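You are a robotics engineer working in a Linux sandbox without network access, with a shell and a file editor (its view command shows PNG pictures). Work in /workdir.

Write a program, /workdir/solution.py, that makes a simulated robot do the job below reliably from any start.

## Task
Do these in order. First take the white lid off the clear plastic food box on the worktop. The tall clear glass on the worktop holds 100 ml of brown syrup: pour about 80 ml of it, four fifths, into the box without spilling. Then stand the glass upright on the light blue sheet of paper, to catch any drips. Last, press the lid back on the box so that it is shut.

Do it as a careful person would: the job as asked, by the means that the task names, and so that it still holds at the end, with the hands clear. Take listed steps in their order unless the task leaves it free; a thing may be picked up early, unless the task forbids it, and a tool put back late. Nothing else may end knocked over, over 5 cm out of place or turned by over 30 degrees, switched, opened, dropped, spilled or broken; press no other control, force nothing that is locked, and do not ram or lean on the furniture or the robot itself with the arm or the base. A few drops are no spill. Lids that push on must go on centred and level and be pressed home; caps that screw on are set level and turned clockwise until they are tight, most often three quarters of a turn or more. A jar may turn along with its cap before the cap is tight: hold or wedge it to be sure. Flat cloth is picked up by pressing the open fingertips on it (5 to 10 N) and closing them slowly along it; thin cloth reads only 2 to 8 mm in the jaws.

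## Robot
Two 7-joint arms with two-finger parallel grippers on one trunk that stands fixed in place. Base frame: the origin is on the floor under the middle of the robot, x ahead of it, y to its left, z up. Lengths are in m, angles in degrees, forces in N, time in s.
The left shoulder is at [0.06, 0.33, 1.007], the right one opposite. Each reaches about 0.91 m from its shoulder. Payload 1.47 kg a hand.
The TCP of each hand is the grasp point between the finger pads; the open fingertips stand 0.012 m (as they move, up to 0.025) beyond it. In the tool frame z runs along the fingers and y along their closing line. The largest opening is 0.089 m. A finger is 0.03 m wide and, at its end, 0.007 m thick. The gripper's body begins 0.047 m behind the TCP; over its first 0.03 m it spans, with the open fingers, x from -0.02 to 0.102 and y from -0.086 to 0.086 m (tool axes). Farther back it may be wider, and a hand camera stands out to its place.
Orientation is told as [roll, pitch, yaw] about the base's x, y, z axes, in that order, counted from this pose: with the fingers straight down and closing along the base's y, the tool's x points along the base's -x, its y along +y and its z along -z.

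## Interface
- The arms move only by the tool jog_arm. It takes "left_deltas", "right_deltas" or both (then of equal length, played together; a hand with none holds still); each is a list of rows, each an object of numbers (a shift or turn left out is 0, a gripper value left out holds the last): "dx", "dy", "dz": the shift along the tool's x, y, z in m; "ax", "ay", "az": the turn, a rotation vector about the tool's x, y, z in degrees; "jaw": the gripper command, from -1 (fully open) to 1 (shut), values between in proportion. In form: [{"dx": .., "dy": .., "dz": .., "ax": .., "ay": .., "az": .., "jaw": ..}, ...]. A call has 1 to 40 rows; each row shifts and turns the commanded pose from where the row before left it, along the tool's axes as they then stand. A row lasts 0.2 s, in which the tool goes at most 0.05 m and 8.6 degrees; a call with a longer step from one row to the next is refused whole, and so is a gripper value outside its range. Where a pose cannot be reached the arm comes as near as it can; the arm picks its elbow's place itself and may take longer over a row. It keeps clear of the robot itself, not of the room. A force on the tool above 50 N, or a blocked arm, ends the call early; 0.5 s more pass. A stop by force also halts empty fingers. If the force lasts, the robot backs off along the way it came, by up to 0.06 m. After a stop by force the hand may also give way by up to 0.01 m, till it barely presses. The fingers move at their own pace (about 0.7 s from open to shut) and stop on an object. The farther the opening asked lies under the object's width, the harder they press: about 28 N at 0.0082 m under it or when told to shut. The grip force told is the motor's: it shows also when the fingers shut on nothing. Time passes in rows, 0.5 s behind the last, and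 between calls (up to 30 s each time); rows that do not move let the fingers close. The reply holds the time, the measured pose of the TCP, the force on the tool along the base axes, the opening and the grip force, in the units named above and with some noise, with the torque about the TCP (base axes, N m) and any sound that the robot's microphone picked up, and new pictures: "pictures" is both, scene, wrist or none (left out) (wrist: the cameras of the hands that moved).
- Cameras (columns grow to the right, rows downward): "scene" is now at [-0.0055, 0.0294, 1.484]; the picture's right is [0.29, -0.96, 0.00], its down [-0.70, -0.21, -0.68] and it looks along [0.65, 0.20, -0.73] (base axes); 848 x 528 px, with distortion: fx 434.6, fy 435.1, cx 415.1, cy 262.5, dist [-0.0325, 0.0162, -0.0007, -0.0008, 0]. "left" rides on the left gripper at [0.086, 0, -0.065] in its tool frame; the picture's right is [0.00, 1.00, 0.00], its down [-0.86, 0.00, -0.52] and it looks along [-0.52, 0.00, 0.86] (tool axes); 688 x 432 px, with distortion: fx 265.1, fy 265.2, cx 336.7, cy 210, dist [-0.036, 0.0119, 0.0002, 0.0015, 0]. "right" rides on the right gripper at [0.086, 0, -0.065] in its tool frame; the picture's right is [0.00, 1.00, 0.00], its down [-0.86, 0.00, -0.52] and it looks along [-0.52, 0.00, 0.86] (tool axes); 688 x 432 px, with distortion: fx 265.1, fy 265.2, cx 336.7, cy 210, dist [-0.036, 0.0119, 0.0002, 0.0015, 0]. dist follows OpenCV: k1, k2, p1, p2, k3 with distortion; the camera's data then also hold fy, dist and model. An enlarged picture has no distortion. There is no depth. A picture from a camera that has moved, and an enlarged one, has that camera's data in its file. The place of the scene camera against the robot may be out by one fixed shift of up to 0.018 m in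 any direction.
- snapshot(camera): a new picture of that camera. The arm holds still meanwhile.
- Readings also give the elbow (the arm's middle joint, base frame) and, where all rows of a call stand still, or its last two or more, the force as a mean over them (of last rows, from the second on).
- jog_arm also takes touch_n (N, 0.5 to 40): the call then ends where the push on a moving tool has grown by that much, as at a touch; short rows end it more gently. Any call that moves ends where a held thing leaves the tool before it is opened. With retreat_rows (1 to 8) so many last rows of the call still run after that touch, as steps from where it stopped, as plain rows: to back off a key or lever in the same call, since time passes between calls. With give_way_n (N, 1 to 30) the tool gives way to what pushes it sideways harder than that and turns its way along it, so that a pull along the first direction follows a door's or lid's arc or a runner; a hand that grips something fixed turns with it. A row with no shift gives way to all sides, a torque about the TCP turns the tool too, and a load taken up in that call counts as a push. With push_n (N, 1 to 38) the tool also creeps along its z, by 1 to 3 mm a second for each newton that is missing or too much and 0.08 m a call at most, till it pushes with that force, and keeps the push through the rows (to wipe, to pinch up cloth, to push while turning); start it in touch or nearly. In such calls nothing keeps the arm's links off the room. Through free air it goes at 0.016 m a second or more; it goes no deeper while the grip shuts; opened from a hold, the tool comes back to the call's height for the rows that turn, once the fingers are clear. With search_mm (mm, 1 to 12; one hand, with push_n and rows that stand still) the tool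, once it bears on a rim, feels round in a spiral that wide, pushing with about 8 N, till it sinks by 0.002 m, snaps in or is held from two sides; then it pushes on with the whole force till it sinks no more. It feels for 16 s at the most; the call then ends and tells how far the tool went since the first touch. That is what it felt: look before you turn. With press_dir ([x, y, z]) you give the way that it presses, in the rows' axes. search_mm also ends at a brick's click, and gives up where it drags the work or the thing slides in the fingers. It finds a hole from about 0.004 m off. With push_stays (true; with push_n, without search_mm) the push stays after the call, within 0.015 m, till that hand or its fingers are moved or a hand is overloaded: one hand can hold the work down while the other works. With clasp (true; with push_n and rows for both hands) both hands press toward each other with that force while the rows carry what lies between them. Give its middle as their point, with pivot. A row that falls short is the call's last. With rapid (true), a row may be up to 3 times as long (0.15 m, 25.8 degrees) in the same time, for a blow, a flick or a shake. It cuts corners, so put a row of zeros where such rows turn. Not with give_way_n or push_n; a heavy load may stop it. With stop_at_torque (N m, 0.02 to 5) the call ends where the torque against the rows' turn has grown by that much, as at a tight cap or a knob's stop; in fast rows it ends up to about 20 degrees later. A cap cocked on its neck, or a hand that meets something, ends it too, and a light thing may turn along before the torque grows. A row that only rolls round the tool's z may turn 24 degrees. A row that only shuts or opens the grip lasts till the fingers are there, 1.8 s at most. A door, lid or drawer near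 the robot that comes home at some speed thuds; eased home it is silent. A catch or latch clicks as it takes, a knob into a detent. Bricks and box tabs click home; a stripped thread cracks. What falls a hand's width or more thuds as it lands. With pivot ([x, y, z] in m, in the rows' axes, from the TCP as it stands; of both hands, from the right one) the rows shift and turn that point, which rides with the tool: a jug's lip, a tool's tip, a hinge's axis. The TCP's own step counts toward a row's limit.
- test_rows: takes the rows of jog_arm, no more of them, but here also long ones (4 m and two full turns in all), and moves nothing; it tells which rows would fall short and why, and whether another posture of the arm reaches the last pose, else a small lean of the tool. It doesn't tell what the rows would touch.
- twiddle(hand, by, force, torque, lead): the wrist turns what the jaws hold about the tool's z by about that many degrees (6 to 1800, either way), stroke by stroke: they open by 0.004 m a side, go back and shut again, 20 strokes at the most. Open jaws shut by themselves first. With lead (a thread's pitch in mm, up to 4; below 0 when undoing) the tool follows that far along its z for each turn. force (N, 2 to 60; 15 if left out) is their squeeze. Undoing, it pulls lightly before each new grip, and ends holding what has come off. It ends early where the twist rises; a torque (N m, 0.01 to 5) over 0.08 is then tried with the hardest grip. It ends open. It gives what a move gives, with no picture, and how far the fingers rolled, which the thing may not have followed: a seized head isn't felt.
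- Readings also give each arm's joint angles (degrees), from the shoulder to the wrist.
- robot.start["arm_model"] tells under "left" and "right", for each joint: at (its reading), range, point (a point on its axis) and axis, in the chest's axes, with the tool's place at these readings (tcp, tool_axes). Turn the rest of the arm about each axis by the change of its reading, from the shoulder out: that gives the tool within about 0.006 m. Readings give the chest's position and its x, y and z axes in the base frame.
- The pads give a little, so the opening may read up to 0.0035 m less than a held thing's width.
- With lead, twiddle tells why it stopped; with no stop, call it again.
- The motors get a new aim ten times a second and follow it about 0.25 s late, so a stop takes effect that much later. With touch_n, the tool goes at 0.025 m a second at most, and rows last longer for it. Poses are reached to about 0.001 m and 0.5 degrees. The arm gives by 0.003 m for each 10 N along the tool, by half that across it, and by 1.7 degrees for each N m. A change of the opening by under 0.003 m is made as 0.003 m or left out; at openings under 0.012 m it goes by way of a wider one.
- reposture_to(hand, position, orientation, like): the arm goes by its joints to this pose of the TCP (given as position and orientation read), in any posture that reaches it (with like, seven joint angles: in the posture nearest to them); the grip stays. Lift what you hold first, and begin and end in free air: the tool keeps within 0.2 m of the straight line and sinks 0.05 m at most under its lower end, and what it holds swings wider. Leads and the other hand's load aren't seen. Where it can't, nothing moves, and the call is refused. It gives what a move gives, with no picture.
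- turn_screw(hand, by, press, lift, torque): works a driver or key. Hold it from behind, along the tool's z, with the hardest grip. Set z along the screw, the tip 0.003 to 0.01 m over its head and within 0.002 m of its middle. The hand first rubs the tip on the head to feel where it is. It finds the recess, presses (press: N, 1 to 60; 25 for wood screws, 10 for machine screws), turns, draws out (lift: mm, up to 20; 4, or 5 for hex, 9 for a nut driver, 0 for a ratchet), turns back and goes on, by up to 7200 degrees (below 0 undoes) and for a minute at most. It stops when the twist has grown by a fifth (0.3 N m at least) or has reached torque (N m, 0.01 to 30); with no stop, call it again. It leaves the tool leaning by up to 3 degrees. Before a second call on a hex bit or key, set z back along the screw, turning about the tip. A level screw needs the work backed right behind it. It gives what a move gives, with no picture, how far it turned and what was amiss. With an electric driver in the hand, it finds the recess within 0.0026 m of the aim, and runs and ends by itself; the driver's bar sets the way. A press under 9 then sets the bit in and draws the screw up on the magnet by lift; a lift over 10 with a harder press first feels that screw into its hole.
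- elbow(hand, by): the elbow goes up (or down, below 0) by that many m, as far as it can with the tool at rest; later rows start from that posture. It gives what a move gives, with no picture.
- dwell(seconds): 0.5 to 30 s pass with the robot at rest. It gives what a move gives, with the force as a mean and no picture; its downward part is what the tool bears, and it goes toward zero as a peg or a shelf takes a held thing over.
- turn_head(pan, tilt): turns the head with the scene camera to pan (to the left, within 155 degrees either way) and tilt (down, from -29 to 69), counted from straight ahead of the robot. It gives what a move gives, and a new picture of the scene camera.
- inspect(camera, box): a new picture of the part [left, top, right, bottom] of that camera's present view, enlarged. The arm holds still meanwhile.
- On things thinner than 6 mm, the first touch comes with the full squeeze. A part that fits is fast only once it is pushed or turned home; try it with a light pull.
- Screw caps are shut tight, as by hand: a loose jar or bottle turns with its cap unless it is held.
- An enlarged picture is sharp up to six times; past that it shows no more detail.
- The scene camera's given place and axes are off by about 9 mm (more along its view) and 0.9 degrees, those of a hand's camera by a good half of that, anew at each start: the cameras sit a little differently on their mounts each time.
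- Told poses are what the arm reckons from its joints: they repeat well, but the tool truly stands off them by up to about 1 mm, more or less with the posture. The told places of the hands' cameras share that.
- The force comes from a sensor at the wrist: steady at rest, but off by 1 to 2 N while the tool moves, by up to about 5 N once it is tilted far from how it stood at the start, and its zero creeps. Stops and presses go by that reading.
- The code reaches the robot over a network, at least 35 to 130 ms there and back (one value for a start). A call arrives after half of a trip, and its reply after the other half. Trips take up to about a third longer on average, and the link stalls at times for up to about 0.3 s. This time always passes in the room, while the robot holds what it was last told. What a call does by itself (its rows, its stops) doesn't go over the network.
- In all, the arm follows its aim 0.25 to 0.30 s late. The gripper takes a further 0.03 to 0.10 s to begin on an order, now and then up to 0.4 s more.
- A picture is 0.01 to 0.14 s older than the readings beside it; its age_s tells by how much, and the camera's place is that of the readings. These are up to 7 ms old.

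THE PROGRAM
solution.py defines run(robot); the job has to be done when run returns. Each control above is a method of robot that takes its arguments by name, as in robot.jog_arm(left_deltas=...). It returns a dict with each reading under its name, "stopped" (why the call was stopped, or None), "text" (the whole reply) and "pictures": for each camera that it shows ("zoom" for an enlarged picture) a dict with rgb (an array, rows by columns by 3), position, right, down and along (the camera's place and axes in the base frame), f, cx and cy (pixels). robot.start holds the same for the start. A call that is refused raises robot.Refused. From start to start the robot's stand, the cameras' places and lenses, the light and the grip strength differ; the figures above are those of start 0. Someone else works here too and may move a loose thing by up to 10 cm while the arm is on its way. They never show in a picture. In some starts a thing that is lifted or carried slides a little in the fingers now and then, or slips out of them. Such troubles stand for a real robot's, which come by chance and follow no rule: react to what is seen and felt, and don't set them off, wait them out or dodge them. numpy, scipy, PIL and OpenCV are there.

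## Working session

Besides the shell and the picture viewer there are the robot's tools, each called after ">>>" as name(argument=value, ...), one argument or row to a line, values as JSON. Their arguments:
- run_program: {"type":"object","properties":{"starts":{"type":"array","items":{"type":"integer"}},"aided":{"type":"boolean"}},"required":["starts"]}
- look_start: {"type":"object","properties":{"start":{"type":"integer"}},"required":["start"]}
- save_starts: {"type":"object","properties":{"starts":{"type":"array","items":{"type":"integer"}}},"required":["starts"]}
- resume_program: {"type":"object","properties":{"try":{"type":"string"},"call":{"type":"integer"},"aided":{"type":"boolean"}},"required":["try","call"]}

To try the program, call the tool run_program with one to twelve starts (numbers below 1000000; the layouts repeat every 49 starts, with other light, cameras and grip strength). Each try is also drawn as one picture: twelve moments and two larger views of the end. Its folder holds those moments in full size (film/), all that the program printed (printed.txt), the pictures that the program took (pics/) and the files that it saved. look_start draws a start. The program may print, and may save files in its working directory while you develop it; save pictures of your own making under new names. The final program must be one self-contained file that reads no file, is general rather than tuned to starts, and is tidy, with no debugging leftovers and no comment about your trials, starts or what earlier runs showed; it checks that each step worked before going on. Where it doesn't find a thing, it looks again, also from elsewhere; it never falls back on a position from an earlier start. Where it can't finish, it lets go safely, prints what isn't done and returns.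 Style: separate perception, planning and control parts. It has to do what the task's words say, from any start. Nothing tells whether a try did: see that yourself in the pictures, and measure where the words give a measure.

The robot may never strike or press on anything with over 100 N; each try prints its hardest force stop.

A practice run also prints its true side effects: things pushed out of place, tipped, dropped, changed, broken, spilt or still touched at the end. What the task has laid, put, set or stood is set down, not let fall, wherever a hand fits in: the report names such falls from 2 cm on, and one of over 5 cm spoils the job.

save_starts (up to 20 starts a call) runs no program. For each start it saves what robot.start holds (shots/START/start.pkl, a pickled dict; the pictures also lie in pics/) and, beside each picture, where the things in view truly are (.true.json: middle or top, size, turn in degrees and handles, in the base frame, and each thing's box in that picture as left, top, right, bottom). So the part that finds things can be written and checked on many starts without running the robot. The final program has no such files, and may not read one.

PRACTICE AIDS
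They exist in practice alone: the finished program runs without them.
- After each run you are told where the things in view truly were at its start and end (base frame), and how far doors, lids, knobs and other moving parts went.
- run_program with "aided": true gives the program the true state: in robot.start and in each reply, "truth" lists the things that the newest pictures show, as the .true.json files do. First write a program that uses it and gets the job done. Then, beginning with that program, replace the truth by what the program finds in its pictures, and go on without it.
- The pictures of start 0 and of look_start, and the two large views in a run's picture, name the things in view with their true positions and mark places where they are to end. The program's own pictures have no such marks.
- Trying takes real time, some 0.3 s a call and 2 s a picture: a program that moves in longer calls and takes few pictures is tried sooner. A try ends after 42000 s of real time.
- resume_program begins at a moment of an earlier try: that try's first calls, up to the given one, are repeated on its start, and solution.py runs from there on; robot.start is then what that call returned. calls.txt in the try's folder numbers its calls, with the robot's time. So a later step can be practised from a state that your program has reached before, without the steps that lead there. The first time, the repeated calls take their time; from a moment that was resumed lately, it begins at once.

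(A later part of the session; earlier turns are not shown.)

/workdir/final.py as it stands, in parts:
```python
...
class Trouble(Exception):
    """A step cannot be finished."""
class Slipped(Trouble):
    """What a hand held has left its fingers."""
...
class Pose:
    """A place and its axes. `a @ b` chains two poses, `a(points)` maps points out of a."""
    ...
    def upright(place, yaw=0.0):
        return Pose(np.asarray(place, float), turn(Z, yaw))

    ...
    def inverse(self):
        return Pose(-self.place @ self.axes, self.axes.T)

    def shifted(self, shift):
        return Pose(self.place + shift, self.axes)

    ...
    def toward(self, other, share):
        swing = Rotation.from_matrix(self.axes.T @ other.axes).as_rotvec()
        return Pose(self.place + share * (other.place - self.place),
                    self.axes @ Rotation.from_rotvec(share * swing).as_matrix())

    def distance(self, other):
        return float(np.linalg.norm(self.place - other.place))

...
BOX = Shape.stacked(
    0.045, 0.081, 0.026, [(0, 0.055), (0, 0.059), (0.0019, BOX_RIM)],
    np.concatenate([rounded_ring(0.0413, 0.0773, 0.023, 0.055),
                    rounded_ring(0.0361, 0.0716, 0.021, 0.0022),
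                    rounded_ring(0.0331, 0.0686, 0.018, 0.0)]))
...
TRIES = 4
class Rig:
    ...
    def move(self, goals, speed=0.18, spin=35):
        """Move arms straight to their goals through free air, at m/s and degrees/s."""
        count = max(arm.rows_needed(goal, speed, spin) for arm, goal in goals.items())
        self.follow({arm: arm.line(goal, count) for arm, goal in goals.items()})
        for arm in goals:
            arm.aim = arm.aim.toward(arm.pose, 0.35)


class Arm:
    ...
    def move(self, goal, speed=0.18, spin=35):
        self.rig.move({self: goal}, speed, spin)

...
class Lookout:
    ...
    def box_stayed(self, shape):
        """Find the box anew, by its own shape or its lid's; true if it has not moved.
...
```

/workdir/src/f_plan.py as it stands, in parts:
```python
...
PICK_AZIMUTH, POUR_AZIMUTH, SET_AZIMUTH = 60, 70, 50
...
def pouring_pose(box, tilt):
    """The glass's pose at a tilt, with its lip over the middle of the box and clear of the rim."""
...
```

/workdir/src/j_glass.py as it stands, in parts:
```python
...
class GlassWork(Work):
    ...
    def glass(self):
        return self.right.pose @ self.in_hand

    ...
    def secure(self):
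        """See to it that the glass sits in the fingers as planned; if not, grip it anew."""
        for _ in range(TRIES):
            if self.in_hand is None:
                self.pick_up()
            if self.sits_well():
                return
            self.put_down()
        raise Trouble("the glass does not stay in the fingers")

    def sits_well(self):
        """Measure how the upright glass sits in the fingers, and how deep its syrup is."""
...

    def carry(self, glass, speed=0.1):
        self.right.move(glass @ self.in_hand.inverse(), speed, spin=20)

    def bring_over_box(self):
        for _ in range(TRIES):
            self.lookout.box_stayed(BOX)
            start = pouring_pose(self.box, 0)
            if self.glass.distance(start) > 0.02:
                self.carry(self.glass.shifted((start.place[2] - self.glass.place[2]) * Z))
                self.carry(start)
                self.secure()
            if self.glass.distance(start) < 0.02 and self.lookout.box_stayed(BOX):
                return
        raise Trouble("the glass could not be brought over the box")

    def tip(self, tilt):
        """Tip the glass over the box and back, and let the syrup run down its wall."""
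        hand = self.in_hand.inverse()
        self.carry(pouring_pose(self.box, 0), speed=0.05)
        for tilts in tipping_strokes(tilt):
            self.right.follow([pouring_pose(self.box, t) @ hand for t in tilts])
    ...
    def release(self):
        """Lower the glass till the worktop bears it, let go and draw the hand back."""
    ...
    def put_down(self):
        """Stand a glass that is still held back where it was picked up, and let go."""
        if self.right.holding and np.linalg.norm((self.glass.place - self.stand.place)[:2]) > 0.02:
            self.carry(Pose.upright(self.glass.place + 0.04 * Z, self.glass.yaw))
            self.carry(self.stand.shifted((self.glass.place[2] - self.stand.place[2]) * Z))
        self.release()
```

```bash
cd /workdir && cat src/d_outline.py src/e_glass.py src/f_plan.py
```

```text
# ======================================================================================
# Perception: fitting outlines
# ======================================================================================

def silhouette(view, shape, pose, spacing, covers=()):
    """The points of a shape that form its outline in a view, with their picture normals.

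    Covers are the corner points of things in front of it.
    """
    hulls = [ConvexHull(view.project(corners)) for corners in (*map(pose, shape.parts), *covers)]
    points, normals = [], []
    for part, hull in zip(shape.parts, hulls):
        loop = np.append(hull.vertices, hull.vertices[0])
        run = np.append(0, np.cumsum(np.linalg.norm(np.diff(hull.points[loop], axis=0), axis=1)))
        stations = np.arange(0, run[-1], max(spacing, run[-1] / 400))
        spots = np.column_stack([np.interp(stations, run, part[loop, i]) for i in range(3)])
        along = np.diff(hull.points[loop], axis=0)[np.searchsorted(run, stations, "right") - 1]
        pixels = view.project(pose(spots))
        free = view.contains(pixels, 6)
        for other in hulls:
            if other is not hull:
                free &= (pixels @ other.equations[:, :2].T + other.equations[:, 2]).max(1) > 0.5
        points.append(spots[free])
        normals.append(unit_rows(along[free]) @ [[0, -1], [1, 0]])
    return np.concatenate(points), np.concatenate(normals)


def edge_colours(view):
    """Colour channels in which steps of hue count more than steps of brightness."""
    red, green, blue = np.log(view.rgb.astype(np.float32) + 20).transpose(2, 0, 1)
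    return np.dstack([(red + green + blue) / 3, 1.3 * ((red + green) / 2 - blue), red - green])


def nearest_edges(colours, pixels, normals, reach, spacing):
    """How far along each normal the best edge within reach lies, and how strong it is."""
    steps = np.arange(-reach - 4, reach + 4.01, 0.5)
    lines = pixels[:, None] + steps[:, None] * normals[:, None]
    tangents = normals[:, None] @ [[0, 1], [-1, 0]]
    profile = np.mean([sample(colours, lines + share * spacing * tangents)
                       for share in (-0.4, -0.2, 0, 0.2, 0.4)], axis=0)
    profile = ndimage.gaussian_filter1d(profile, 1.3, axis=0)
    change = (ndimage.gaussian_filter1d(profile, 1.6, axis=1, order=1)
              - 0.7 * ndimage.gaussian_filter1d(profile, 5, axis=1, order=1))
    strength = np.linalg.norm(change, axis=2)
    peaks = (strength == ndimage.maximum_filter1d(strength, 3, axis=1)) & (np.abs(steps) <= reach)
    score = peaks * np.sqrt(strength) * np.exp(-0.5 * (steps / reach) ** 2)
    best = np.clip(score.argmax(1), 1, len(steps) - 2)
    rows = np.arange(len(pixels))
    fine = np.clip(peak_offset(*(strength[rows, best + k] for k in (-1, 0, 1))), -1, 1)
    return steps[best] + 0.5 * fine, strength[rows, best] * peaks[rows, best]


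STANDING = np.array([0.01, 0.01, 1e-6, 1e-6, 1e-6, 0.1])
ROUGHLY_STANDING = np.array([0.02, 0.02, 0.03, 0.02, 0.02, 0.1])
FREE = np.array([0.01, 0.01, 0.01, 0.1, 0.1, 0.1])
FAINTEST_EDGE = 0.002


def fit_shape(views, shape, guess, spread, reach=0.006, covers=()):
    """Move a model until its silhouette lies on the views' edges.

    spread tells how far it may go in each of its six freedoms. Returns the pose and the share
    of the silhouette that has an edge under it.
    """
    colours = [edge_colours(view) for view in views]
    step, support = np.zeros(6), 0.0
    for span in np.geomspace(reach, 0.0012, 8):
        pose = guess.nudged(step)
        slopes, misses, sizes, clear = [], [], [], []
        for view, colour in zip(views, colours):
            size = view.pixel_size(pose.place)
            spacing = max(4, 0.004 / size)
            points, normals = silhouette(view, shape, pose, spacing, covers)
            if len(points) < 10:
                continue
            pixels = view.project(pose(points))
            miss, strength = nearest_edges(colour, pixels, normals, max(2.5, span / size), spacing)
            slopes.append(np.stack([((view.project(guess.nudged(step + 1e-5 * e)(points)) - pixels)
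                                     * normals).sum(1) / 1e-5 for e in np.eye(6)], 1) * size)
            misses.append(miss * size)
            sizes.append(np.full(len(miss), max(size, 0.0005)))
            clear.append(strength > FAINTEST_EDGE)
        if not slopes:
            return guess, 0.0
        slope, miss, size, clear = map(np.concatenate, (slopes, misses, sizes, clear))
        change = np.zeros(6)
        for scale in (span, span / 2, span / 3, span / 3):
            trust = clear / size ** 2 / (1 + ((miss - slope @ change) / np.maximum(scale, size)) ** 2) ** 2
            change = np.linalg.solve(slope.T @ (trust[:, None] * slope) + np.diag(spread ** -2.0),
                                     slope.T @ (trust * miss) - step / spread ** 2)
        step += change
        support = float(np.mean(clear & (np.abs(miss - slope @ change) < np.maximum(size, 0.0007))))
    return guess.nudged(step), support


def search_shape(views, shape, centre, half_sizes):
    """Likely poses of a colourless thing standing on the yellowish worktop, best first."""
    step = 0.003
    grid = level_grid(centre + Z * shape.top[0, 2], np.add(half_sizes, 0.1), step)
    maps = []
    for view in views:
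        pixels = view.project(grid)
        tint = cv2.GaussianBlur(edge_colours(view)[..., 1], (0, 0),
                                0.4 * step / view.pixel_size(centre))
        tint, seen = sample(tint, pixels), view.contains(pixels)
        if seen.any():
            tint = np.minimum(tint, np.percentile(tint[seen], 70))
            maps.append([np.clip(cv2.Sobel(tint, -1, *order), -0.3, 0.3) * seen
                         for order in ((0, 1), (1, 0))])
    if not maps:
        return []
    slopes = np.mean(maps, axis=0).astype(np.float32)
    yaws = np.arange(-90, 90, 4.0)
    scores = []
    for yaw in yaws:
        corners = (shape.top @ turn(Z, yaw).T)[:, :2] / step + 35
        stamp = np.zeros((71, 71), np.uint8)
        cv2.fillConvexPoly(stamp, np.int32(corners[:, ::-1] * 16), 255, cv2.LINE_AA, 4)
        stamp = cv2.GaussianBlur(stamp.astype(np.float32) / 255, (0, 0), 0.8)
        scores.append(-sum(cv2.filter2D(slope, -1, cv2.Sobel(stamp, -1, *order))
                           for slope, order in zip(slopes, ((0, 1), (1, 0)))))
    scores = np.array(scores)
    best = scores.max(0) * np.all(np.abs(grid - centre)[..., :2] <= half_sizes, axis=-1)
    cells = np.argwhere((best == ndimage.maximum_filter(best, 13)) & (best > 0))
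    cells = sorted(map(tuple, cells), key=lambda cell: -best[cell])[:5]
    return [Pose.upright([*grid[cell][:2], centre[2]], yaws[scores[:, cell[0], cell[1]].argmax()])
            for cell in cells]


def find_shape(views, shape, near, reach):
    """The pose of a shape standing within reach of a pose, and its outline's support."""
    best = fit_shape(views, shape, near, STANDING)
    if best[1] > 0.9:
        return best
    fits = [fit_shape(views, shape, guess, STANDING)
            for guess in search_shape(views, shape, near.place, (reach, reach))]
    return max([best] + fits, key=lambda fit: fit[1])


def whiteness(view, lid):
    """The share of a lid's top that is brighter and less yellow than the worktop around it."""
    def colours(scales):
        rings = np.stack([LID.top * [scale, scale, 1] for scale in scales])
        return sample(edge_colours(view), view.project(lid(rings))).reshape(-1, 3)

    change = colours(np.linspace(0.2, 0.88, 8)) - np.median(colours((1.3, 1.5, 1.7)), axis=0)
    return float(np.mean((change[:, 0] > 0.02) & (np.abs(change[:, 1] + 0.28) < 0.2)))


def spot_shut_box(views, height):
    """Likely poses of the shut box, best first, from views that need not agree yet."""
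    found = []
    for view in views:
        for guess in search_shape([view], LID, np.array([0.6, 0, height]), (0.35, 0.5)):
            white = whiteness(view, guess)
            if white > 0.85:
                pose, support = fit_shape([view], LID, guess, ROUGHLY_STANDING, reach=0.01)
                found.append((white ** 2 * support, Pose.upright(pose.place, pose.yaw)))
    return [pose for _, pose in sorted(found, key=lambda entry: -entry[0])]


def find_pinched_lid(views, expected):
    """The pose of the lid in the fingers, where it may have slid down and swung about the pinch."""
    pinch = expected(PINCH)
    best = (expected, 0.0)
    for slide, swing in itertools.product((0, 0.008, 0.016, 0.024, 0.032, 0.04),
                                          (0, 3, -3, 6, 9, -6, 12, -10, 16, 20, 24, 28, 32)):
        guess = expected.shifted(-slide * Z).turned(expected.axes[:, 0], swing, pinch)
        best = max(best, fit_shape(views, LID, guess, FREE, reach=0.006 + slide / 8),
                   key=lambda fit: fit[1])
        if best[1] > 0.85:
            break
    return fit_shape(views, LID, best[0], FREE, reach=0.003)


def find_loose_lid(views, expected, box, reach):
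    """The pose of the lid lying near where it is expected, and its outline's support.

    It may lie on the box or on the worktop, level or askew, or lean on the box's end.
    """
    def searched(drop, leans):
        centre = np.array([*expected.place[:2], box.place[2] - drop])
        for guess in search_shape(views[:1], LID, centre, (reach, reach))[:2]:
            for axis, lean in leans:
                yield guess.turned(guess.axes[:, axis], lean, guess(Z * LID_HOLLOW))

    leaning = (box @ Pose.upright([0, foot - PINCH[1], -TAB_FOOT]).turned(X, -lean, foot * Y)
               for lean in (21, 15, 27) for foot in np.arange(0.16, 0.26, 0.015))
    best = (expected, 0.0)
    for guess in itertools.chain([expected], searched(TAB_FOOT, [(0, 0)]),
                                 searched(0, [(0, 0), (0, 7), (0, -7), (1, 7), (1, -7)]), leaning,
                                 searched(TAB_FOOT / 2, list(itertools.product((0, 1), (20, -20))))):
        pose = fit_shape(views, LID, guess, 2 * FREE, reach=0.012)[0]
        best = max(best, fit_shape(views, LID, pose, FREE), key=lambda fit: fit[1])
        if best[1] > 0.88:
            break
    return best


# ======================================================================================
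# Perception: syrup, glass and paper
# ======================================================================================

def brownness(view):
    """How much more red than blue each pixel is, against the light's own colour."""
    red, _, blue = np.log(view.rgb.astype(np.float32) + 12).transpose(2, 0, 1)
    tint = cv2.GaussianBlur(red - blue, (0, 0), 0.7)
    return tint - np.percentile(tint[blue > np.median(blue)], 20)


def syrupness(view):
    """About one on syrup, which is brown and lets no blue through, and zero elsewhere."""
    blue = view.rgb[..., 2].astype(np.float32)
    dark = np.clip((1 - blue / np.percentile(blue, 60)) / 0.75, 0, 1)
    return dark * np.clip(brownness(view) / 0.25, 0, 1)


def blobs(mask, least):
    """The pixels (column, row) of each large enough patch in a mask."""
    count, labels, stats, _ = cv2.connectedComponentsWithStats(mask.astype(np.uint8))
    return [np.argwhere(labels == k)[:, ::-1] for k in range(1, count)
            if stats[k, cv2.CC_STAT_AREA] >= least]


def find_syrup(view, height):
    """Where the glass stands, from its dark syrup in a view from above, or None."""
    green = view.rgb[..., 1].astype(np.float32)
    rows, columns = np.mgrid[:green.shape[0]:8, :green.shape[1]:8]
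    on_top = within_reach(view.on_plane(np.dstack([columns, rows]), height))
    if not on_top.any():
        return None
    dark = green < 0.42 * np.percentile(green[::8, ::8][on_top], 70)
    mask = (dark & (brownness(view) > 0.1)).astype(np.uint8)
    mask = cv2.morphologyEx(mask, cv2.MORPH_CLOSE, np.ones((3, 3)))
    mask = cv2.morphologyEx(mask, cv2.MORPH_OPEN, np.ones((3, 3)))
    column = np.concatenate([rounded_ring(*[SYRUP_RADIUS] * 3, z) for z in (-0.02, 0.02)])
    best, best_overlap = None, 0.55
    for pixels in blobs(mask, 60):
        middle = view.on_plane(pixels.mean(0), height + GLASS_FLOOR + 0.02)
        if not within_reach(middle):
            continue
        seen = cv2.convexHull(pixels.astype(np.float32))
        expected = cv2.convexHull(view.project(middle + column).astype(np.float32))
        common = cv2.intersectConvexConvex(seen, expected)[0]
        filled = min(1.0, len(pixels) / max(cv2.contourArea(seen), 1))
        overlap = filled * common / (cv2.contourArea(seen) + cv2.contourArea(expected) - common)
        if overlap > best_overlap:
            best, best_overlap = np.array([*middle[:2], height]), overlap
    return best


def within_reach(points):
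    return (np.abs(points[..., 0] - 0.62) < 0.38) & (np.abs(points[..., 1]) < 0.5)


def longest_run(flags):
    """The indices of the longest unbroken stretch of true flags."""
    labels, _ = ndimage.label(flags)
    return np.flatnonzero(labels == 1 + np.bincount(labels, minlength=2)[1:].argmax())


def strongest_step(profile, stations, rising, near):
    """Where a profile rises (or falls) most steeply within ten stations of the index near."""
    slope = ndimage.gaussian_filter1d(profile, 1.5, order=1) * (1 if rising else -1)
    k = np.argmax(np.where(np.abs(np.arange(len(slope)) - near) <= 10, slope, -np.inf))
    k = int(np.clip(k, 1, len(stations) - 2))
    return stations[k] + np.clip(peak_offset(*slope[k - 1:k + 2]), -1, 1) * np.diff(stations)[0]


def syrup_band(view, syrup, glass, eye):
    """The heights in the glass between which syrup lies against its near wall, or None."""
    heights = np.arange(-0.015, 0.09, 0.0002)
    wall = np.array([SYRUP_RADIUS * turn(Z, a) @ unit(eye) for a in np.linspace(-50, 50, 21)])
    pixels = view.project(glass(wall[:, None] + heights[:, None] * Z))
    shown = view.contains(pixels, 1)
    usable = shown.sum(0) >= 4
    profile = np.ma.median(np.ma.array(sample(syrup, pixels), mask=~shown), axis=0)
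    heights, profile = heights[usable], profile.filled(0)[usable]
    run = longest_run(profile > 0.7)
    clear = np.flatnonzero(profile[:run[0]] < 0.5) if len(run) >= 5 else []
    if len(clear) < 3:
        return None
    return (strongest_step(profile, heights, True, clear[-1]),
            strongest_step(profile, heights, False, run[-1]))


def syrup_sides(view, syrup, glass, eye, band):
    """The bearings (rad) of the syrup's two sides, from that of the expected axis, or None."""
    reach = np.linalg.norm(eye)
    bearings = np.linspace(-0.06, 0.06, 600) / reach
    ranges = (reach * np.cos(bearings)
              - np.sqrt(np.maximum(SYRUP_RADIUS ** 2 - (reach * np.sin(bearings)) ** 2, 0)))
    wall = eye + ranges[:, None] * Rotation.from_rotvec(bearings[:, None] * Z).apply(-unit(eye))
    levels = band[0] + (band[1] - band[0]) * np.linspace(0.25, 0.75, 9)
    profile = np.median(sample(syrup, view.project(glass(wall + levels[:, None, None] * Z))), axis=0)
    solid = ndimage.binary_opening(profile > 0.55, iterations=3)
    run = longest_run(ndimage.binary_closing(solid, iterations=25))
    if not 0.045 < len(run) * 0.0002 < 0.085:
        return None
    return (strongest_step(profile, bearings, True, run[0]),
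            strongest_step(profile, bearings, False, run[-1]))


def sight_glass(view, glass):
    """Measure an upright glass from close by, at its side, around where it is expected.

    Returns its pose and the depth of its syrup, or None.
    """
    syrup = syrupness(view)
    for _ in range(3):
        eye = glass.inverse()(view.pose.place) * [1, 1, 0]
        band = syrup_band(view, syrup, glass, eye)
        sides = band and syrup_sides(view, syrup, glass, eye, band)
        if not sides:
            return None
        reach = SYRUP_RADIUS / np.sin(np.ptp(sides) / 2)
        axis = eye - reach * turn(Z, np.degrees(np.mean(sides))) @ unit(eye)
        glass = Pose(glass(axis + (band[0] - GLASS_FLOOR) * Z), glass.axes)
    return glass, band[1] - band[0]


def find_paper(view, height):
    """The middle of the light blue sheet and the share of it that shows, or None."""
    red, green, blue = np.log(view.rgb.astype(np.float32) + 12).transpose(2, 0, 1)
    mask = (blue - red > 0.2) & (green - red > 0.18) & (green > np.percentile(green, 25))
    best = None
    for pixels in blobs(cv2.morphologyEx(mask.astype(np.uint8), cv2.MORPH_OPEN, np.ones((3, 3))), 60):
        points = view.on_plane(pixels, height)
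        if not within_reach(points.mean(0)):
            continue
        middle, sides, _ = cv2.minAreaRect(points[:, :2].astype(np.float32))
        share = sides[0] * sides[1] / PAPER_AREA
        if 0.4 < share < 1.4 and (best is None or abs(share - 1) < abs(best[1] - 1)):
            best = np.array([*middle, height]), share
    return best


# ======================================================================================
# Planning: the poses that do the job
# ======================================================================================

WIDEST_OPENING = 0.0888

# Joint angles that tell the arms which posture to take, for each kind of work.
POSTURES = {
    ("left", "survey"): [15, -5, 0, 110, 30, 90, -140],
    ("right", "survey"): [45, -5, -15, 110, 30, 70, -137],
    ("left", "box"): [-18, 11, 1, 132, 73, 96, -145],
    ("right", "box"): [39, 12, -15, 129, 97, 62, -137],
    ("right", "glass"): [8, -5, -13, 133, 92, 60, 55],
    ("right", "press"): [56, 24, -14, 75, 5, 80, -47],
}


def fingertip_reach(opening):
    """How far the fingertips stand beyond the TCP; the fingers swing on 55 mm links."""
    inward = (WIDEST_OPENING - opening) / 2
    return float(np.sqrt(0.055 ** 2 - (0.0355 - inward) ** 2) - 0.030)


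def hand_axes(azimuth, pitch, camera_below=False):
    """Tool axes with the fingers pointing along azimuth, pitched down, and closing level."""
    axes = turn(Z, azimuth) @ turn(Y, pitch) @ np.array([[0, 0, 1], [0, -1, 0], [1, 0, 0]])
    return axes @ turn(Z, 180) if camera_below else axes


def survey_pose(hand, box):
    side = 1 if hand == "left" else -1
    return Pose(box.place + [-0.02, side * 0.25, 0.27], hand_axes(-side * 25, 55))


# The lid is wider than the jaws open, so the left hand takes it by the edges of a tab, with
# the upper corners of its fingertips. The right hand holds the box's other end and tips it
# down, which peels the lid off. Poses here are in the frame of box and lid.
TAB_OPENING = 0.064
TAB_HOLD = Pose(np.array([0, 0.079, 0.0475])
                - hand_axes(-90, 27) @ [0.015, 0, fingertip_reach(TAB_WIDTH)], hand_axes(-90, 27))
TAB_STANDOFF = TAB_HOLD.shifted(0.03 * Y)
BOX_HOLD = Pose(np.array([0, -0.062, 0.028]), hand_axes(90, 24))
BOX_STANDOFF = BOX_HOLD.shifted(-0.068 * Y)
HOVERS = {"left": Pose(np.array([0, 0.2, 0.16]), TAB_HOLD.axes),
          "right": Pose(np.array([0, -0.16, 0.16]), BOX_HOLD.axes)}
PEEL_PIVOT = np.array([0, -0.056, 0.042])
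LID_CLEARANCE = 0.018
LOWEST_PINCH = 0.025
LID_PARKING = Pose.upright([0, 0.215, 0])


def peeled(angle):
    return BOX_HOLD.turned(X, -angle, PEEL_PIVOT)


def droop(lid_in_hand):
    """By how many degrees the lid's far end has sunk in the pinch."""
    return float(np.degrees(np.arcsin((TAB_HOLD @ lid_in_hand).axes[2, 1])))


def tab_clearance(lid, box):
    """How high the lower of the lid's tabs is over the box's rim."""
    feet = lid([[0, PINCH[1], TAB_FOOT], [0, -PINCH[1], TAB_FOOT]])
    return feet[:, 2].min() - box.place[2] - BOX_RIM


def propped(height):
    """The lid with its pinched tab at that height and the far one on the worktop."""
    angle = np.degrees(np.arcsin((height - PINCH[2] + TAB_FOOT) / (2 * PINCH[1])))
    return Pose.upright([0, 0, 0]).turned(X, angle, PINCH).shifted((height - PINCH[2]) * Z)


# A lid that lies too low to be pinched is clasped by its ends, between both hands' fingertips.
CLASP_OPENING = 0.03
CLASP_ROOM = 0.25


def pinchable(lid, box):
    return lid.tilt < 12 and (lid @ TAB_HOLD).place[2] > box.place[2] + LOWEST_PINCH


def on_its_tabs(lid, box):
    return lid.tilt < 5 and lid.place[2] < box.place[2] - 0.03


def clasp_pose(hand, lid, gap, worktop):
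    """A hand's pose with the upper corners of its fingertips that far off the lid's end."""
    side = 1 if hand == "left" else -1
    axes = hand_axes(lid.yaw - 90 * side, 60)
    corner = np.maximum(lid([0, side * (LID_END + gap), 0.059]), [-np.inf, -np.inf, worktop + 0.018])
    return Pose(corner - axes @ [0.015, 0, fingertip_reach(CLASP_OPENING)], axes)


def dragging_pose(lid, gap):
    """The left hand with the lower corners of its fingertips that far over the lid's middle."""
    axes = hand_axes(lid.yaw - 90, 60)
    return Pose(lid(Z * (LID_HOLLOW + gap)) - axes @ [-0.015, 0, fingertip_reach(CLASP_OPENING)], axes)


def nesting_path():
    """Lid poses in the box's frame that set it on the rim, which it fits with hardly any play.

    The tilted lid hooks one corner of its skirt over the rim, draws the box against its end
    and then its side, and so centres it before it comes down level.
    """
    skirt_corner = np.array([-0.0453, 0.0813, LID_SKIRT])
    rim_corner = np.array([-0.045, 0.081, BOX_RIM])
    stages = np.array([(-4, 10, 22, 9, 7), (-4, 10, -7.5, 9, 7), (-4, -2, -7.5, 9, 7),
                       (-4, -6, -7.5, -0.7, 7), (2, -6.5, -7.5, -0.7, 7), (6, -7, -7.5, -0.5, 0)])
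    path = []
    for start, end, count in zip(stages, stages[1:], (5, 4, 8, 3, 6)):
        for *offset, pitch, roll in np.linspace(start, end, count + 1)[bool(path):]:
            axes = turn(X, -pitch) @ turn(Y, -roll)
            path.append(Pose(rim_corner + np.array(offset) / 1000 - axes @ skirt_corner, axes))
    return path


def sunk_home(lid, box):
    """Whether the lid lies level, and as low as it does with its skirt over the rim."""
    return lid.tilt < 2 and abs(lid(Z * LID_HOLLOW)[2] - box(Z * LID_HOLLOW)[2]) < 0.005


def press_pose(lid, gap):
    """Shut fingers pointing down, their tips this far over the lid's middle."""
    return Pose(lid(Z * LID_HOLLOW) + Z * (fingertip_reach(0) + gap), hand_axes(90, 90))


# The right hand takes the glass from the side with its camera below, which then watches the
# syrup. The glass's frame has x pointing away from the hand; it pours toward its y.
GLASS_HOLD = Pose(np.array([-0.004, 0, 0.092]), hand_axes(0, 22, camera_below=True))
GLASS_STANDOFF = GLASS_HOLD.shifted(-0.12 * X)
GLASS_OVERHEAD = GLASS_STANDOFF.shifted(0.18 * Z)
PICK_AZIMUTH, POUR_AZIMUTH, SET_AZIMUTH = 60, 70, 50
CARRY_HEIGHT = 0.03
POURED_SHARE = 0.8
POUR_TOLERANCE = 0.04
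FIRST_TILT = 94.5


def out_of_the_way(glass_spot, box):
    """Where to stand a glass that is in the right hand's way to the box; None if it is not."""
    across, along, _ = box.inverse()(glass_spot)
    return box([0.16, along, 0]) if abs(across) < 0.125 and -0.45 < along < 0 else None


def pouring_pose(box, tilt):
    """The glass's pose at a tilt, with its lip over the middle of the box and clear of the rim."""
    axes = turn(Z, POUR_AZIMUTH) @ turn(X, -tilt)
    lip = box([0, -0.01, 0]) - 0.012 * heading(POUR_AZIMUTH + 90)
    foot = lip - axes @ [0, GLASS_RADIUS, GLASS_HEIGHT]
    foot[2] = box.place[2] + max(0.148 - (axes @ GLASS_HOLD.place)[2],
                                 BOX_RIM + 0.015 + GLASS_RADIUS * np.sin(np.radians(tilt)))
    return Pose(foot, axes)


def tipping_strokes(tilt):
    """Tilts, one a row: up to where nothing runs yet, to the given tilt and back, and upright."""
    dry = 56
    return (np.linspace(0, dry, 9)[1:],
            np.concatenate([[62, 67], np.linspace(70, tilt, 8), np.full(12, tilt),
                            np.linspace(tilt, dry, 7)[1:]]),
            np.linspace(dry, 0, 9)[1:])


def next_tilt(tilt, poured):
    """The tilt that should pour what is still missing; each degree gives about 4 percent."""
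    if tilt is None:
        return FIRST_TILT
    return tilt + float(np.clip((POURED_SHARE - poured) / 0.04, 0.6, 4.0))
```

```bash
cd /workdir && cp -r src src_v2 && python - <<'EOF'
import re
p='src/j_glass.py'
s=open(p).read()

s=s.replace('''    def carry(self, glass, speed=0.1):
        self.right.move(glass @ self.in_hand.inverse(), speed, spin=20)

    def bring_over_box(self):
        for _ in range(TRIES):
            self.lookout.box_stayed(BOX)
            start = pouring_pose(self.box, 0)
            if self.glass.distance(start) > 0.02:
                self.carry(self.glass.shifted((start.place[2] - self.glass.place[2]) * Z))
                self.carry(start)
                self.secure()
            if self.glass.distance(start) < 0.02 and self.lookout.box_stayed(BOX):
                return
        raise Trouble("the glass could not be brought over the box")

    def tip(self, tilt):
        """Tip the glass over the box and back, and let the syrup run down its wall."""
        hand = self.in_hand.inverse()
        self.carry(pouring_pose(self.box, 0), speed=0.05)
        for tilts''','''    def move(self, glass, speed=0.1):
        self.right.move(glass @ self.in_hand.inverse(), speed, spin=20)

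    def carry(self, glass):
        """Move the glass in short legs, with a look at the hold after each."""
        start = self.glass
        legs = int(start.distance(glass) / LONGEST_LEG) + 1
        for leg in range(legs):
            self.move(start.toward(glass, (leg + 1) / legs))
            if not self.sits_well():
                self.put_down()
                raise Slipped("the glass has slid in the fingers")

    def bring_over_box(self):
        for _ in range(TRIES):
            self.lookout.box_stayed(BOX)
            start = pouring_pose(self.box, 0)
            if self.glass.distance(start) > 0.02:
                self.carry(self.glass.shifted((start.place[2] - self.glass.place[2]) * Z))
                self.carry(start)
            if self.lookout.box_stayed(BOX):
                return
        raise Trouble("the glass could not be brought over the box")

    def tip(self, tilt):
        """Tip the glass over the box and back, and let the syrup run down its wall."""
        hand = self.in_hand.inverse()
        self.move(pouring_pose(self.box, 0), speed=0.05)
        for tilts''')

s=s.replace('''        if self.sits_well():
            self.carry(Pose.upright(paper + 0.012 * Z, SET_AZIMUTH), speed=0.06)
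        self.release()
''','''        self.move(Pose.upright(paper + 0.012 * Z, SET_AZIMUTH), speed=0.06)
        self.release()
''')
s=s.replace('''            self.carry(Pose.upright(self.glass.place + 0.04 * Z, self.glass.yaw))
            self.carry(self.stand.shifted((self.glass.place[2] - self.stand.place[2]) * Z))
''','''            self.move(Pose.upright(self.glass.place + 0.06 * Z, self.glass.yaw))
            self.move(self.stand.shifted((self.glass.place[2] - self.stand.place[2]) * Z))
''')
open(p,'w').write(s)
p='src/f_plan.py'
s=open(p).read()
s=s.replace("CARRY_HEIGHT = 0.03\n","CARRY_HEIGHT = 0.03\nLONGEST_LEG = 0.08\n")
open(p,'w').write(s)
EOF
diff -r src_v2 src; cat build.sh mkdev.sh; cat dev.py | head -120; grep -n "carry\|Glass" faults.py | head -30
```

```text
diff -r src_v2/f_plan.py src/f_plan.py
134a135
> LONGEST_LEG = 0.08
diff -r src_v2/j_glass.py src/j_glass.py
119c119
<     def carry(self, glass, speed=0.1):
---
>     def move(self, glass, speed=0.1):
121a122,131
>     def carry(self, glass):
>         """Move the glass in short legs, with a look at the hold after each."""
>         start = self.glass
>         legs = int(start.distance(glass) / LONGEST_LEG) + 1
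>         for leg in range(legs):
>             self.move(start.toward(glass, (leg + 1) / legs))
>             if not self.sits_well():
>                 self.put_down()
>                 raise Slipped("the glass has slid in the fingers")
> 
129,130c139
<                 self.secure()
<             if self.glass.distance(start) < 0.02 and self.lookout.box_stayed(BOX):
---
>             if self.lookout.box_stayed(BOX):
137c146
<         self.carry(pouring_pose(self.box, 0), speed=0.05)
---
>         self.move(pouring_pose(self.box, 0), speed=0.05)
150,151c159
<         if self.sits_well():
<             self.carry(Pose.upright(paper + 0.012 * Z, SET_AZIMUTH), speed=0.06)
---
>         self.move(Pose.upright(paper + 0.012 * Z, SET_AZIMUTH), speed=0.06)
183,184c191,192
<             self.carry(Pose.upright(self.glass.place + 0.04 * Z, self.glass.yaw))
<             self.carry(self.stand.shifted((self.glass.place[2] - self.stand.place[2]) * Z))
---
>             self.move(Pose.upright(self.glass.place + 0.06 * Z, self.glass.yaw))
>             self.move(self.stand.shifted((self.glass.place[2] - self.stand.place[2]) * Z))
#!/bin/bash
cd /workdir; cat src/[a-z]_*.py > final.py
#!/bin/bash
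# usage: mkdev.sh "DEV['POUR']=True" [late.py]
cd /workdir; ./build.sh
python - "$1" "$2" <<'P'
import sys
late=open(sys.argv[2]).read() if sys.argv[2] else ''
open('solution.py','w').write(open('final.py').read()+f'\nDEV_OVERRIDES={sys.argv[1]!r}\nDEV_LATE={late!r}\n'+open('dev.py').read())
P
python -m pyflakes final.py 2>/dev/null; python -c "import final"


# ---------------- development wrapper (not part of the final program) ----------------
import pickle, sys, time, traceback, builtins
DEV=dict(POUR=False)
exec(DEV_OVERRIDES)
_LOG=[]; _F=open('trace.txt','w'); _T={}; _STATE=dict(t=0)
def _w(*a): builtins.print(*a,file=_F,flush=True)
def _where():
    f=sys._getframe(2); names=[]
    while f:
        if isinstance(f.f_locals.get('self'),(LidWork,GlassWork,Lookout)) and not f.f_code.co_name.startswith(('_','<','persist')): names.append(f.f_code.co_name)
        f=f.f_back
    return '<'.join(names[:2])
def _r(v,k=1000,n=1): return np.round(np.asarray(v,float)*k,n).tolist()
_call=Rig.call
def _dev_call(self,control,**a):
    try: r=_call(self,control,**a)
    except Trouble as e:
        _w('REFUSED',control,_where(),e); raise
    w=_where(); _STATE['t']=r.get('t',_STATE['t'])
    if isinstance(r.get('truth'),list):
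        new={t['name']:t for t in r['truth']}
        for n in('lid','food box','tall glass','craft paper'):
            if n in new:
                o=_T.get(n); t=new[n]
                if o is None or np.linalg.norm(np.subtract(o['centre'],t['centre']))>.0015 or abs((o.get('tilt') or 0)-(t.get('tilt') or 0))>1 or abs((o.get('yaw') or 0)-(t.get('yaw') or 0))>1:
                    _w('      TRUE',n,t['centre'],t.get('yaw'),t.get('tilt'))
                _T[n]=t
    for cam,p in (r.get('pictures') or {}).items():
        p=dict(p); p['png']=cv2.imencode('.png',np.asarray(p.pop('rgb')))[1]
        _LOG.append(dict(tag=str(len(_LOG)),where=w,cam=cam,pic=p,truth=dict(_T),t=_STATE['t'],read={k:v for k,v in self.readings.items() if k.startswith(('left_','right_'))},cal=self.calibration and (self.calibration.height,dict(self.calibration.mounts))))
        _w(f'  pic {len(_LOG)-1} {cam} {w}')
    if control not in('snapshot','inspect'):
        hs=[h for h in('left','right') if h+'_deltas' in a or a.get('hand')==h] or ['right']
        for h in hs:
            arm=getattr(self,h); n=len(a.get(h+'_deltas',[]))
            _w(f"t={r['t']} {w} {control[:3]}{n} {h[0].upper()}",_r(r[h+'_position'],1000,0),'e',_r(arm.pose.place-arm.aim.place) if control=='jog_arm' else '',round(arm.pose.angle(arm.aim),1) if control=='jog_arm' else '','F',r[h+'_force'],'gap',r[h+'_finger_gap'],'J',np.round(r[h+'_joint angles']).astype(int).tolist(),(r['stopped'] or '')[:110],*[x for x in r['text'].split('\n') if x.startswith('heard')])
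    return r
Rig.call=_dev_call
def _fmt(x):
    if isinstance(x,Pose): return f'P{_r(x.place)} y{x.yaw:.1f} t{x.tilt:.1f}'
    if isinstance(x,(tuple,list)): return '('+', '.join(map(_fmt,x))+')'
    if isinstance(x,np.ndarray): return str(_r(x))
    if isinstance(x,float): return f'{x:.4f}'
    return str(x)
def _spy(name):
    f=globals()[name]
    def g(*a,**k):
        t=time.process_time(); r=f(*a,**k); _w(f'    {name} ->',_fmt(r),f'{time.process_time()-t:.1f}s'); return r
    globals()[name]=g
for _n in('rough_worktop','spot_shut_box','find_shape','find_pinched_lid','find_loose_lid','find_syrup','sight_glass','find_paper','sunk_home'): _spy(_n)
_refine=Calibration.refine
def _dev_refine(self,*a):
    r=_refine(self,*a); _w('    calibration',round(self.height*1000,1),r); return r
Calibration.refine=_dev_refine
_bu=Lookout.box_under
def _dev_bu(self,lid,guess):
    global fit_shape
    f=fit_shape
    def g(*a,**k):
        r=f(*a,**k); _w('    box_under',_fmt(guess),'->',_fmt(r)); return r
    fit_shape=g
    try: return _bu(self,lid,guess)
    finally: fit_shape=f
Lookout.box_under=_dev_bu
if not DEV['POUR']:
    def _dry(self,tilt):
        global POURED_SHARE
        POURED_SHARE=-.1
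    GlassWork.tip=_dry
exec(DEV_LATE)
_run=run
def run(robot):
    t0=time.time()
    for t in robot.start.get('truth',[]):
        if t['name'] in('lid','food box','tall glass','craft paper'): _T[t['name']]=t; _w('      TRUE',t['name'],t['centre'],t.get('yaw'),t.get('tilt'))
    try: _run(robot)
    except Exception:
        _w(traceback.format_exc()); print(traceback.format_exc()[-600:])
    finally:
        pickle.dump(_LOG,open('log.pkl','wb')); _w('real',round(time.time()-t0))
14:_tip=GlassWork.tip
21:GlassWork.tip=_tip2
22:_sw=GlassWork.sits_well
27:GlassWork.sits_well=_sw2
28:_bo=GlassWork.bring_over_box
34:GlassWork.bring_over_box=_bo2
35:_gg=GlassWork.go_over_glass
40:GlassWork.go_over_glass=_gg2
69:        self.lift(); self.carry(self.lid.toward(self.box@nesting_path()[0],.55)); _drop(self.left,0.058)
71:        self.lift(); self.carry(self.box@nesting_path()[0]); _drop(self.left,0.058)
```

```bash
cd /workdir && ./mkdev.sh "DEV['POUR']=True" && tail -3 final.py && wc -l solution.py
```

```text
            print("Not done: " + "; ".join(name for name, _ in steps[done:]) + ".")
            return
    print("All steps are done.")
1817 solution.py
```

>>> run_program(
  starts=[42,47,48],
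  aided=true,
)

```text
start 42: the program ran to its end; ended at 185 s after 156 calls; force stops 0; side effects: none; picture: runs/034_start42/film.png
truly, at the start (base frame, m): food box middle [0.415, 0.1, 0.944], turned -90.0 degrees; tall glass middle [0.57, -0.12, 0.989], turned -90.0 degrees; craft paper middle [0.735, -0.12, 0.914], its own corners [[0.663, -0.058, 0.914], [0.655, -0.172, 0.916], [0.807, -0.182, 0.914], [0.814, -0.069, 0.914]], 100% lying open; lid middle [0.415, 0.1, 0.973], turned -90.0 degrees; crayon middle [0.642, -0.26, 0.918], turned -78.0 degrees
truly, at the end (base frame, m): food box middle [0.422, 0.095, 0.944], turned -90.0 degrees; tall glass middle [0.734, -0.121, 0.989], turned -104.0 degrees; craft paper middle [0.735, -0.12, 0.914], its own corners [[0.663, -0.058, 0.914], [0.655, -0.172, 0.916], [0.807, -0.183, 0.914], [0.815, -0.069, 0.914]], 100% lying open; lid middle [0.422, 0.095, 0.973], turned -90.0 degrees; crayon middle [0.642, -0.26, 0.918], turned -78.0 degrees; crayon middle [0.7, -0.255, 0.918], turned -69.0 degrees; crayon middle [0.668, -0.345, 0.918], turned -106.0 degrees; glue middle [0.805, 0.347, 0.984], slid to 0.008 (shut 0.0, open 0.02); middle cupboard drawer middle [0.643, 0.0, 0.79], slid to 0.0 (shut 0.0, open 0.575); note paper middle [0.735, 0.05, 0.914], its own corners [[0.661, 0.094, 0.914], [0.67, -0.006, 0.916], [0.809, 0.006, 0.914], [0.8, 0.106, 0.914]], 100% lying open; top left drawer unit drawer middle [0.643, 0.5, 0.789], slid to 0.0 (shut 0.0, open 0.575); glue stick middle [0.805, 0.347, 0.957], turned -142.0 degrees; crayon middle [0.758, -0.25, 0.918], turned -104.0 degrees; crayon middle [0.738, -0.36, 0.918], turned -96.0 degrees; folded rocket slip middle [0.814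, 0.493, 0.923], its own corners [[0.753, 0.492, 0.95], [0.749, 0.474, 0.916], [0.87, 0.457, 0.916], [0.873, 0.475, 0.95]], 58% lying open
truly, parts that move: middle cupboard drawer slides from 0 (shut) to 575 (open) mm: 0 at the start, 0 to 0 on the way, 0 at the end; glue slides from 0 (shut) to 20 (open) mm: 8 at the start, 8 to 8 on the way, 8 at the end; top left drawer unit drawer slides from 0 (shut) to 575 (open) mm: 0 at the start, 0 to 0 on the way, 0 at the end; glue stick knob turns from 0 (shut) to 1800 (open) degrees: 720 at the start, -0 to 720 on the way, 720 at the end; second left drawer unit drawer slides from 0 (shut) to 575 (open) mm: 0 at the start, 0 to 0 on the way, 0 at the end
78% of the syrup is poured.
Trying again: the glass has slid in the fingers.
All steps are done.

start 47: the program ran to its end; ended at 137 s after 122 calls; force stops 0; side effects: none; picture: runs/034_start47/film.png
truly, at the start (base frame, m): food box middle [0.465, 0.1, 0.944], turned -90.0 degrees; tall glass middle [0.62, -0.12, 0.989], turned -90.0 degrees; craft paper middle [0.785, -0.12, 0.914], its own corners [[0.713, -0.058, 0.914], [0.705, -0.172, 0.916], [0.857, -0.182, 0.914], [0.864, -0.069, 0.914]], 100% lying open; lid middle [0.465, 0.1, 0.973], turned -90.0 degrees
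truly, at the end (base frame, m): food box middle [0.472, 0.095, 0.944], turned -90.0 degrees; tall glass middle [0.783, -0.122, 0.989], turned -104.0 degrees; craft paper middle [0.785, -0.12, 0.914], its own corners [[0.713, -0.058, 0.914], [0.706, -0.172, 0.916], [0.857, -0.182, 0.914], [0.865, -0.068, 0.914]], 100% lying open; lid middle [0.472, 0.095, 0.973], turned -90.0 degrees; crayon middle [0.692, -0.26, 0.918], turned -78.0 degrees; crayon middle [0.75, -0.255, 0.918], turned -69.0 degrees; crayon middle [0.718, -0.345, 0.918], turned -106.0 degrees; note paper middle [0.785, 0.05, 0.914], its own corners [[0.711, 0.094, 0.914], [0.72, -0.006, 0.916], [0.859, 0.006, 0.914], [0.85, 0.106, 0.914]], 100% lying open; middle cupboard drawer middle [0.693, 0.0, 0.79], slid to 0.0 (shut 0.0, open 0.575); top left drawer unit drawer middle [0.693, 0.5, 0.789], slid to 0.0 (shut 0.0, open 0.575); glue stick middle [0.855, 0.347, 0.957], turned -142.0 degrees; crayon middle [0.808, -0.25, 0.918], turned -104.0 degrees; crayon middle [0.788, -0.36, 0.918], turned -96.0 degrees; folded rocket slip middle [0.864, 0.493, 0.923], its own corners [[0.803, 0.492, 0.95], [0.799, 0.474, 0.916], [0.92, 0.457, 0.916], [0.923, 0.475, 0.95]], 58% lying open
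truly, parts that move: middle cupboard drawer slides from 0 (shut) to 575 (open) mm: 0 at the start, 0 to 0 on the way, 0 at the end; top left drawer unit drawer slides from 0 (shut) to 575 (open) mm: 0 at the start, 0 to 0 on the way, 0 at the end; glue stick knob turns from 0 (shut) to 1800 (open) degrees: 720 at the start, -0 to 720 on the way, 720 at the end; glue slides from 0 (shut) to 20 (open) mm: 8 at the start, 8 to 8 on the way, 8 at the end; second left drawer unit drawer slides from 0 (shut) to 575 (open) mm: 0 at the start, 0 to 0 on the way, 0 at the end
79% of the syrup is poured.
All steps are done.

start 48: the program ran to its end; ended at 146 s after 124 calls; force stops 0; side effects: none; picture: runs/034_start48/film.png
truly, at the start (base frame, m): food box middle [0.465, 0.1, 0.944], turned -90.0 degrees; tall glass middle [0.62, -0.12, 0.989], turned -90.0 degrees; craft paper middle [0.785, -0.12, 0.914], its own corners [[0.713, -0.058, 0.914], [0.705, -0.172, 0.916], [0.857, -0.182, 0.914], [0.864, -0.068, 0.914]], 100% lying open; lid middle [0.465, 0.1, 0.973], turned -90.0 degrees
truly, at the end (base frame, m): food box middle [0.473, 0.095, 0.944], turned -90.0 degrees; tall glass middle [0.786, -0.121, 0.989], turned -104.0 degrees; craft paper middle [0.785, -0.12, 0.914], its own corners [[0.713, -0.058, 0.914], [0.706, -0.172, 0.916], [0.857, -0.182, 0.914], [0.865, -0.068, 0.914]], 100% lying open; lid middle [0.473, 0.095, 0.973], turned -90.0 degrees; crayon middle [0.692, -0.26, 0.918], turned -78.0 degrees; crayon middle [0.75, -0.255, 0.918], turned -69.0 degrees; crayon middle [0.718, -0.345, 0.918], turned -106.0 degrees; middle cupboard drawer middle [0.693, 0.0, 0.79], slid to 0.0 (shut 0.0, open 0.575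); note paper middle [0.785, 0.05, 0.914], its own corners [[0.711, 0.094, 0.914], [0.72, -0.006, 0.916], [0.859, 0.006, 0.914], [0.85, 0.106, 0.914]], 100% lying open; glue middle [0.855, 0.347, 0.984], slid to 0.008 (shut 0.0, open 0.02); top left drawer unit drawer middle [0.693, 0.5, 0.789], slid to 0.0 (shut 0.0, open 0.575); glue stick middle [0.855, 0.347, 0.957], turned -142.0 degrees; crayon middle [0.808, -0.25, 0.918], turned -104.0 degrees; glue stick knob middle [0.854, 0.347, 0.92], turned to 720.0 degrees (shut 0.0, open 1800.0); crayon middle [0.788, -0.36, 0.918], turned -96.0 degrees; folded rocket slip middle [0.864, 0.493, 0.923], its own corners [[0.802, 0.492, 0.95], [0.799, 0.474, 0.916], [0.92, 0.457, 0.916], [0.923, 0.475, 0.95]], 58% lying open
truly, parts that move: middle cupboard drawer slides from 0 (shut) to 575 (open) mm: 0 at the start, 0 to 0 on the way, 0 at the end; glue slides from 0 (shut) to 20 (open) mm: 8 at the start, 8 to 8 on the way, 8 at the end; top left drawer unit drawer slides from 0 (shut) to 575 (open) mm: 0 at the start, 0 to 0 on the way, 0 at the end; glue stick knob turns from 0 (shut) to 1800 (open) degrees: 720 at the start, -0 to 720 on the way, 720 at the end; second left drawer unit drawer slides from 0 (shut) to 575 (open) mm: 0 at the start, 0 to 0 on the way, 0 at the end
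79% of the syrup is poured.
All steps are done.
```

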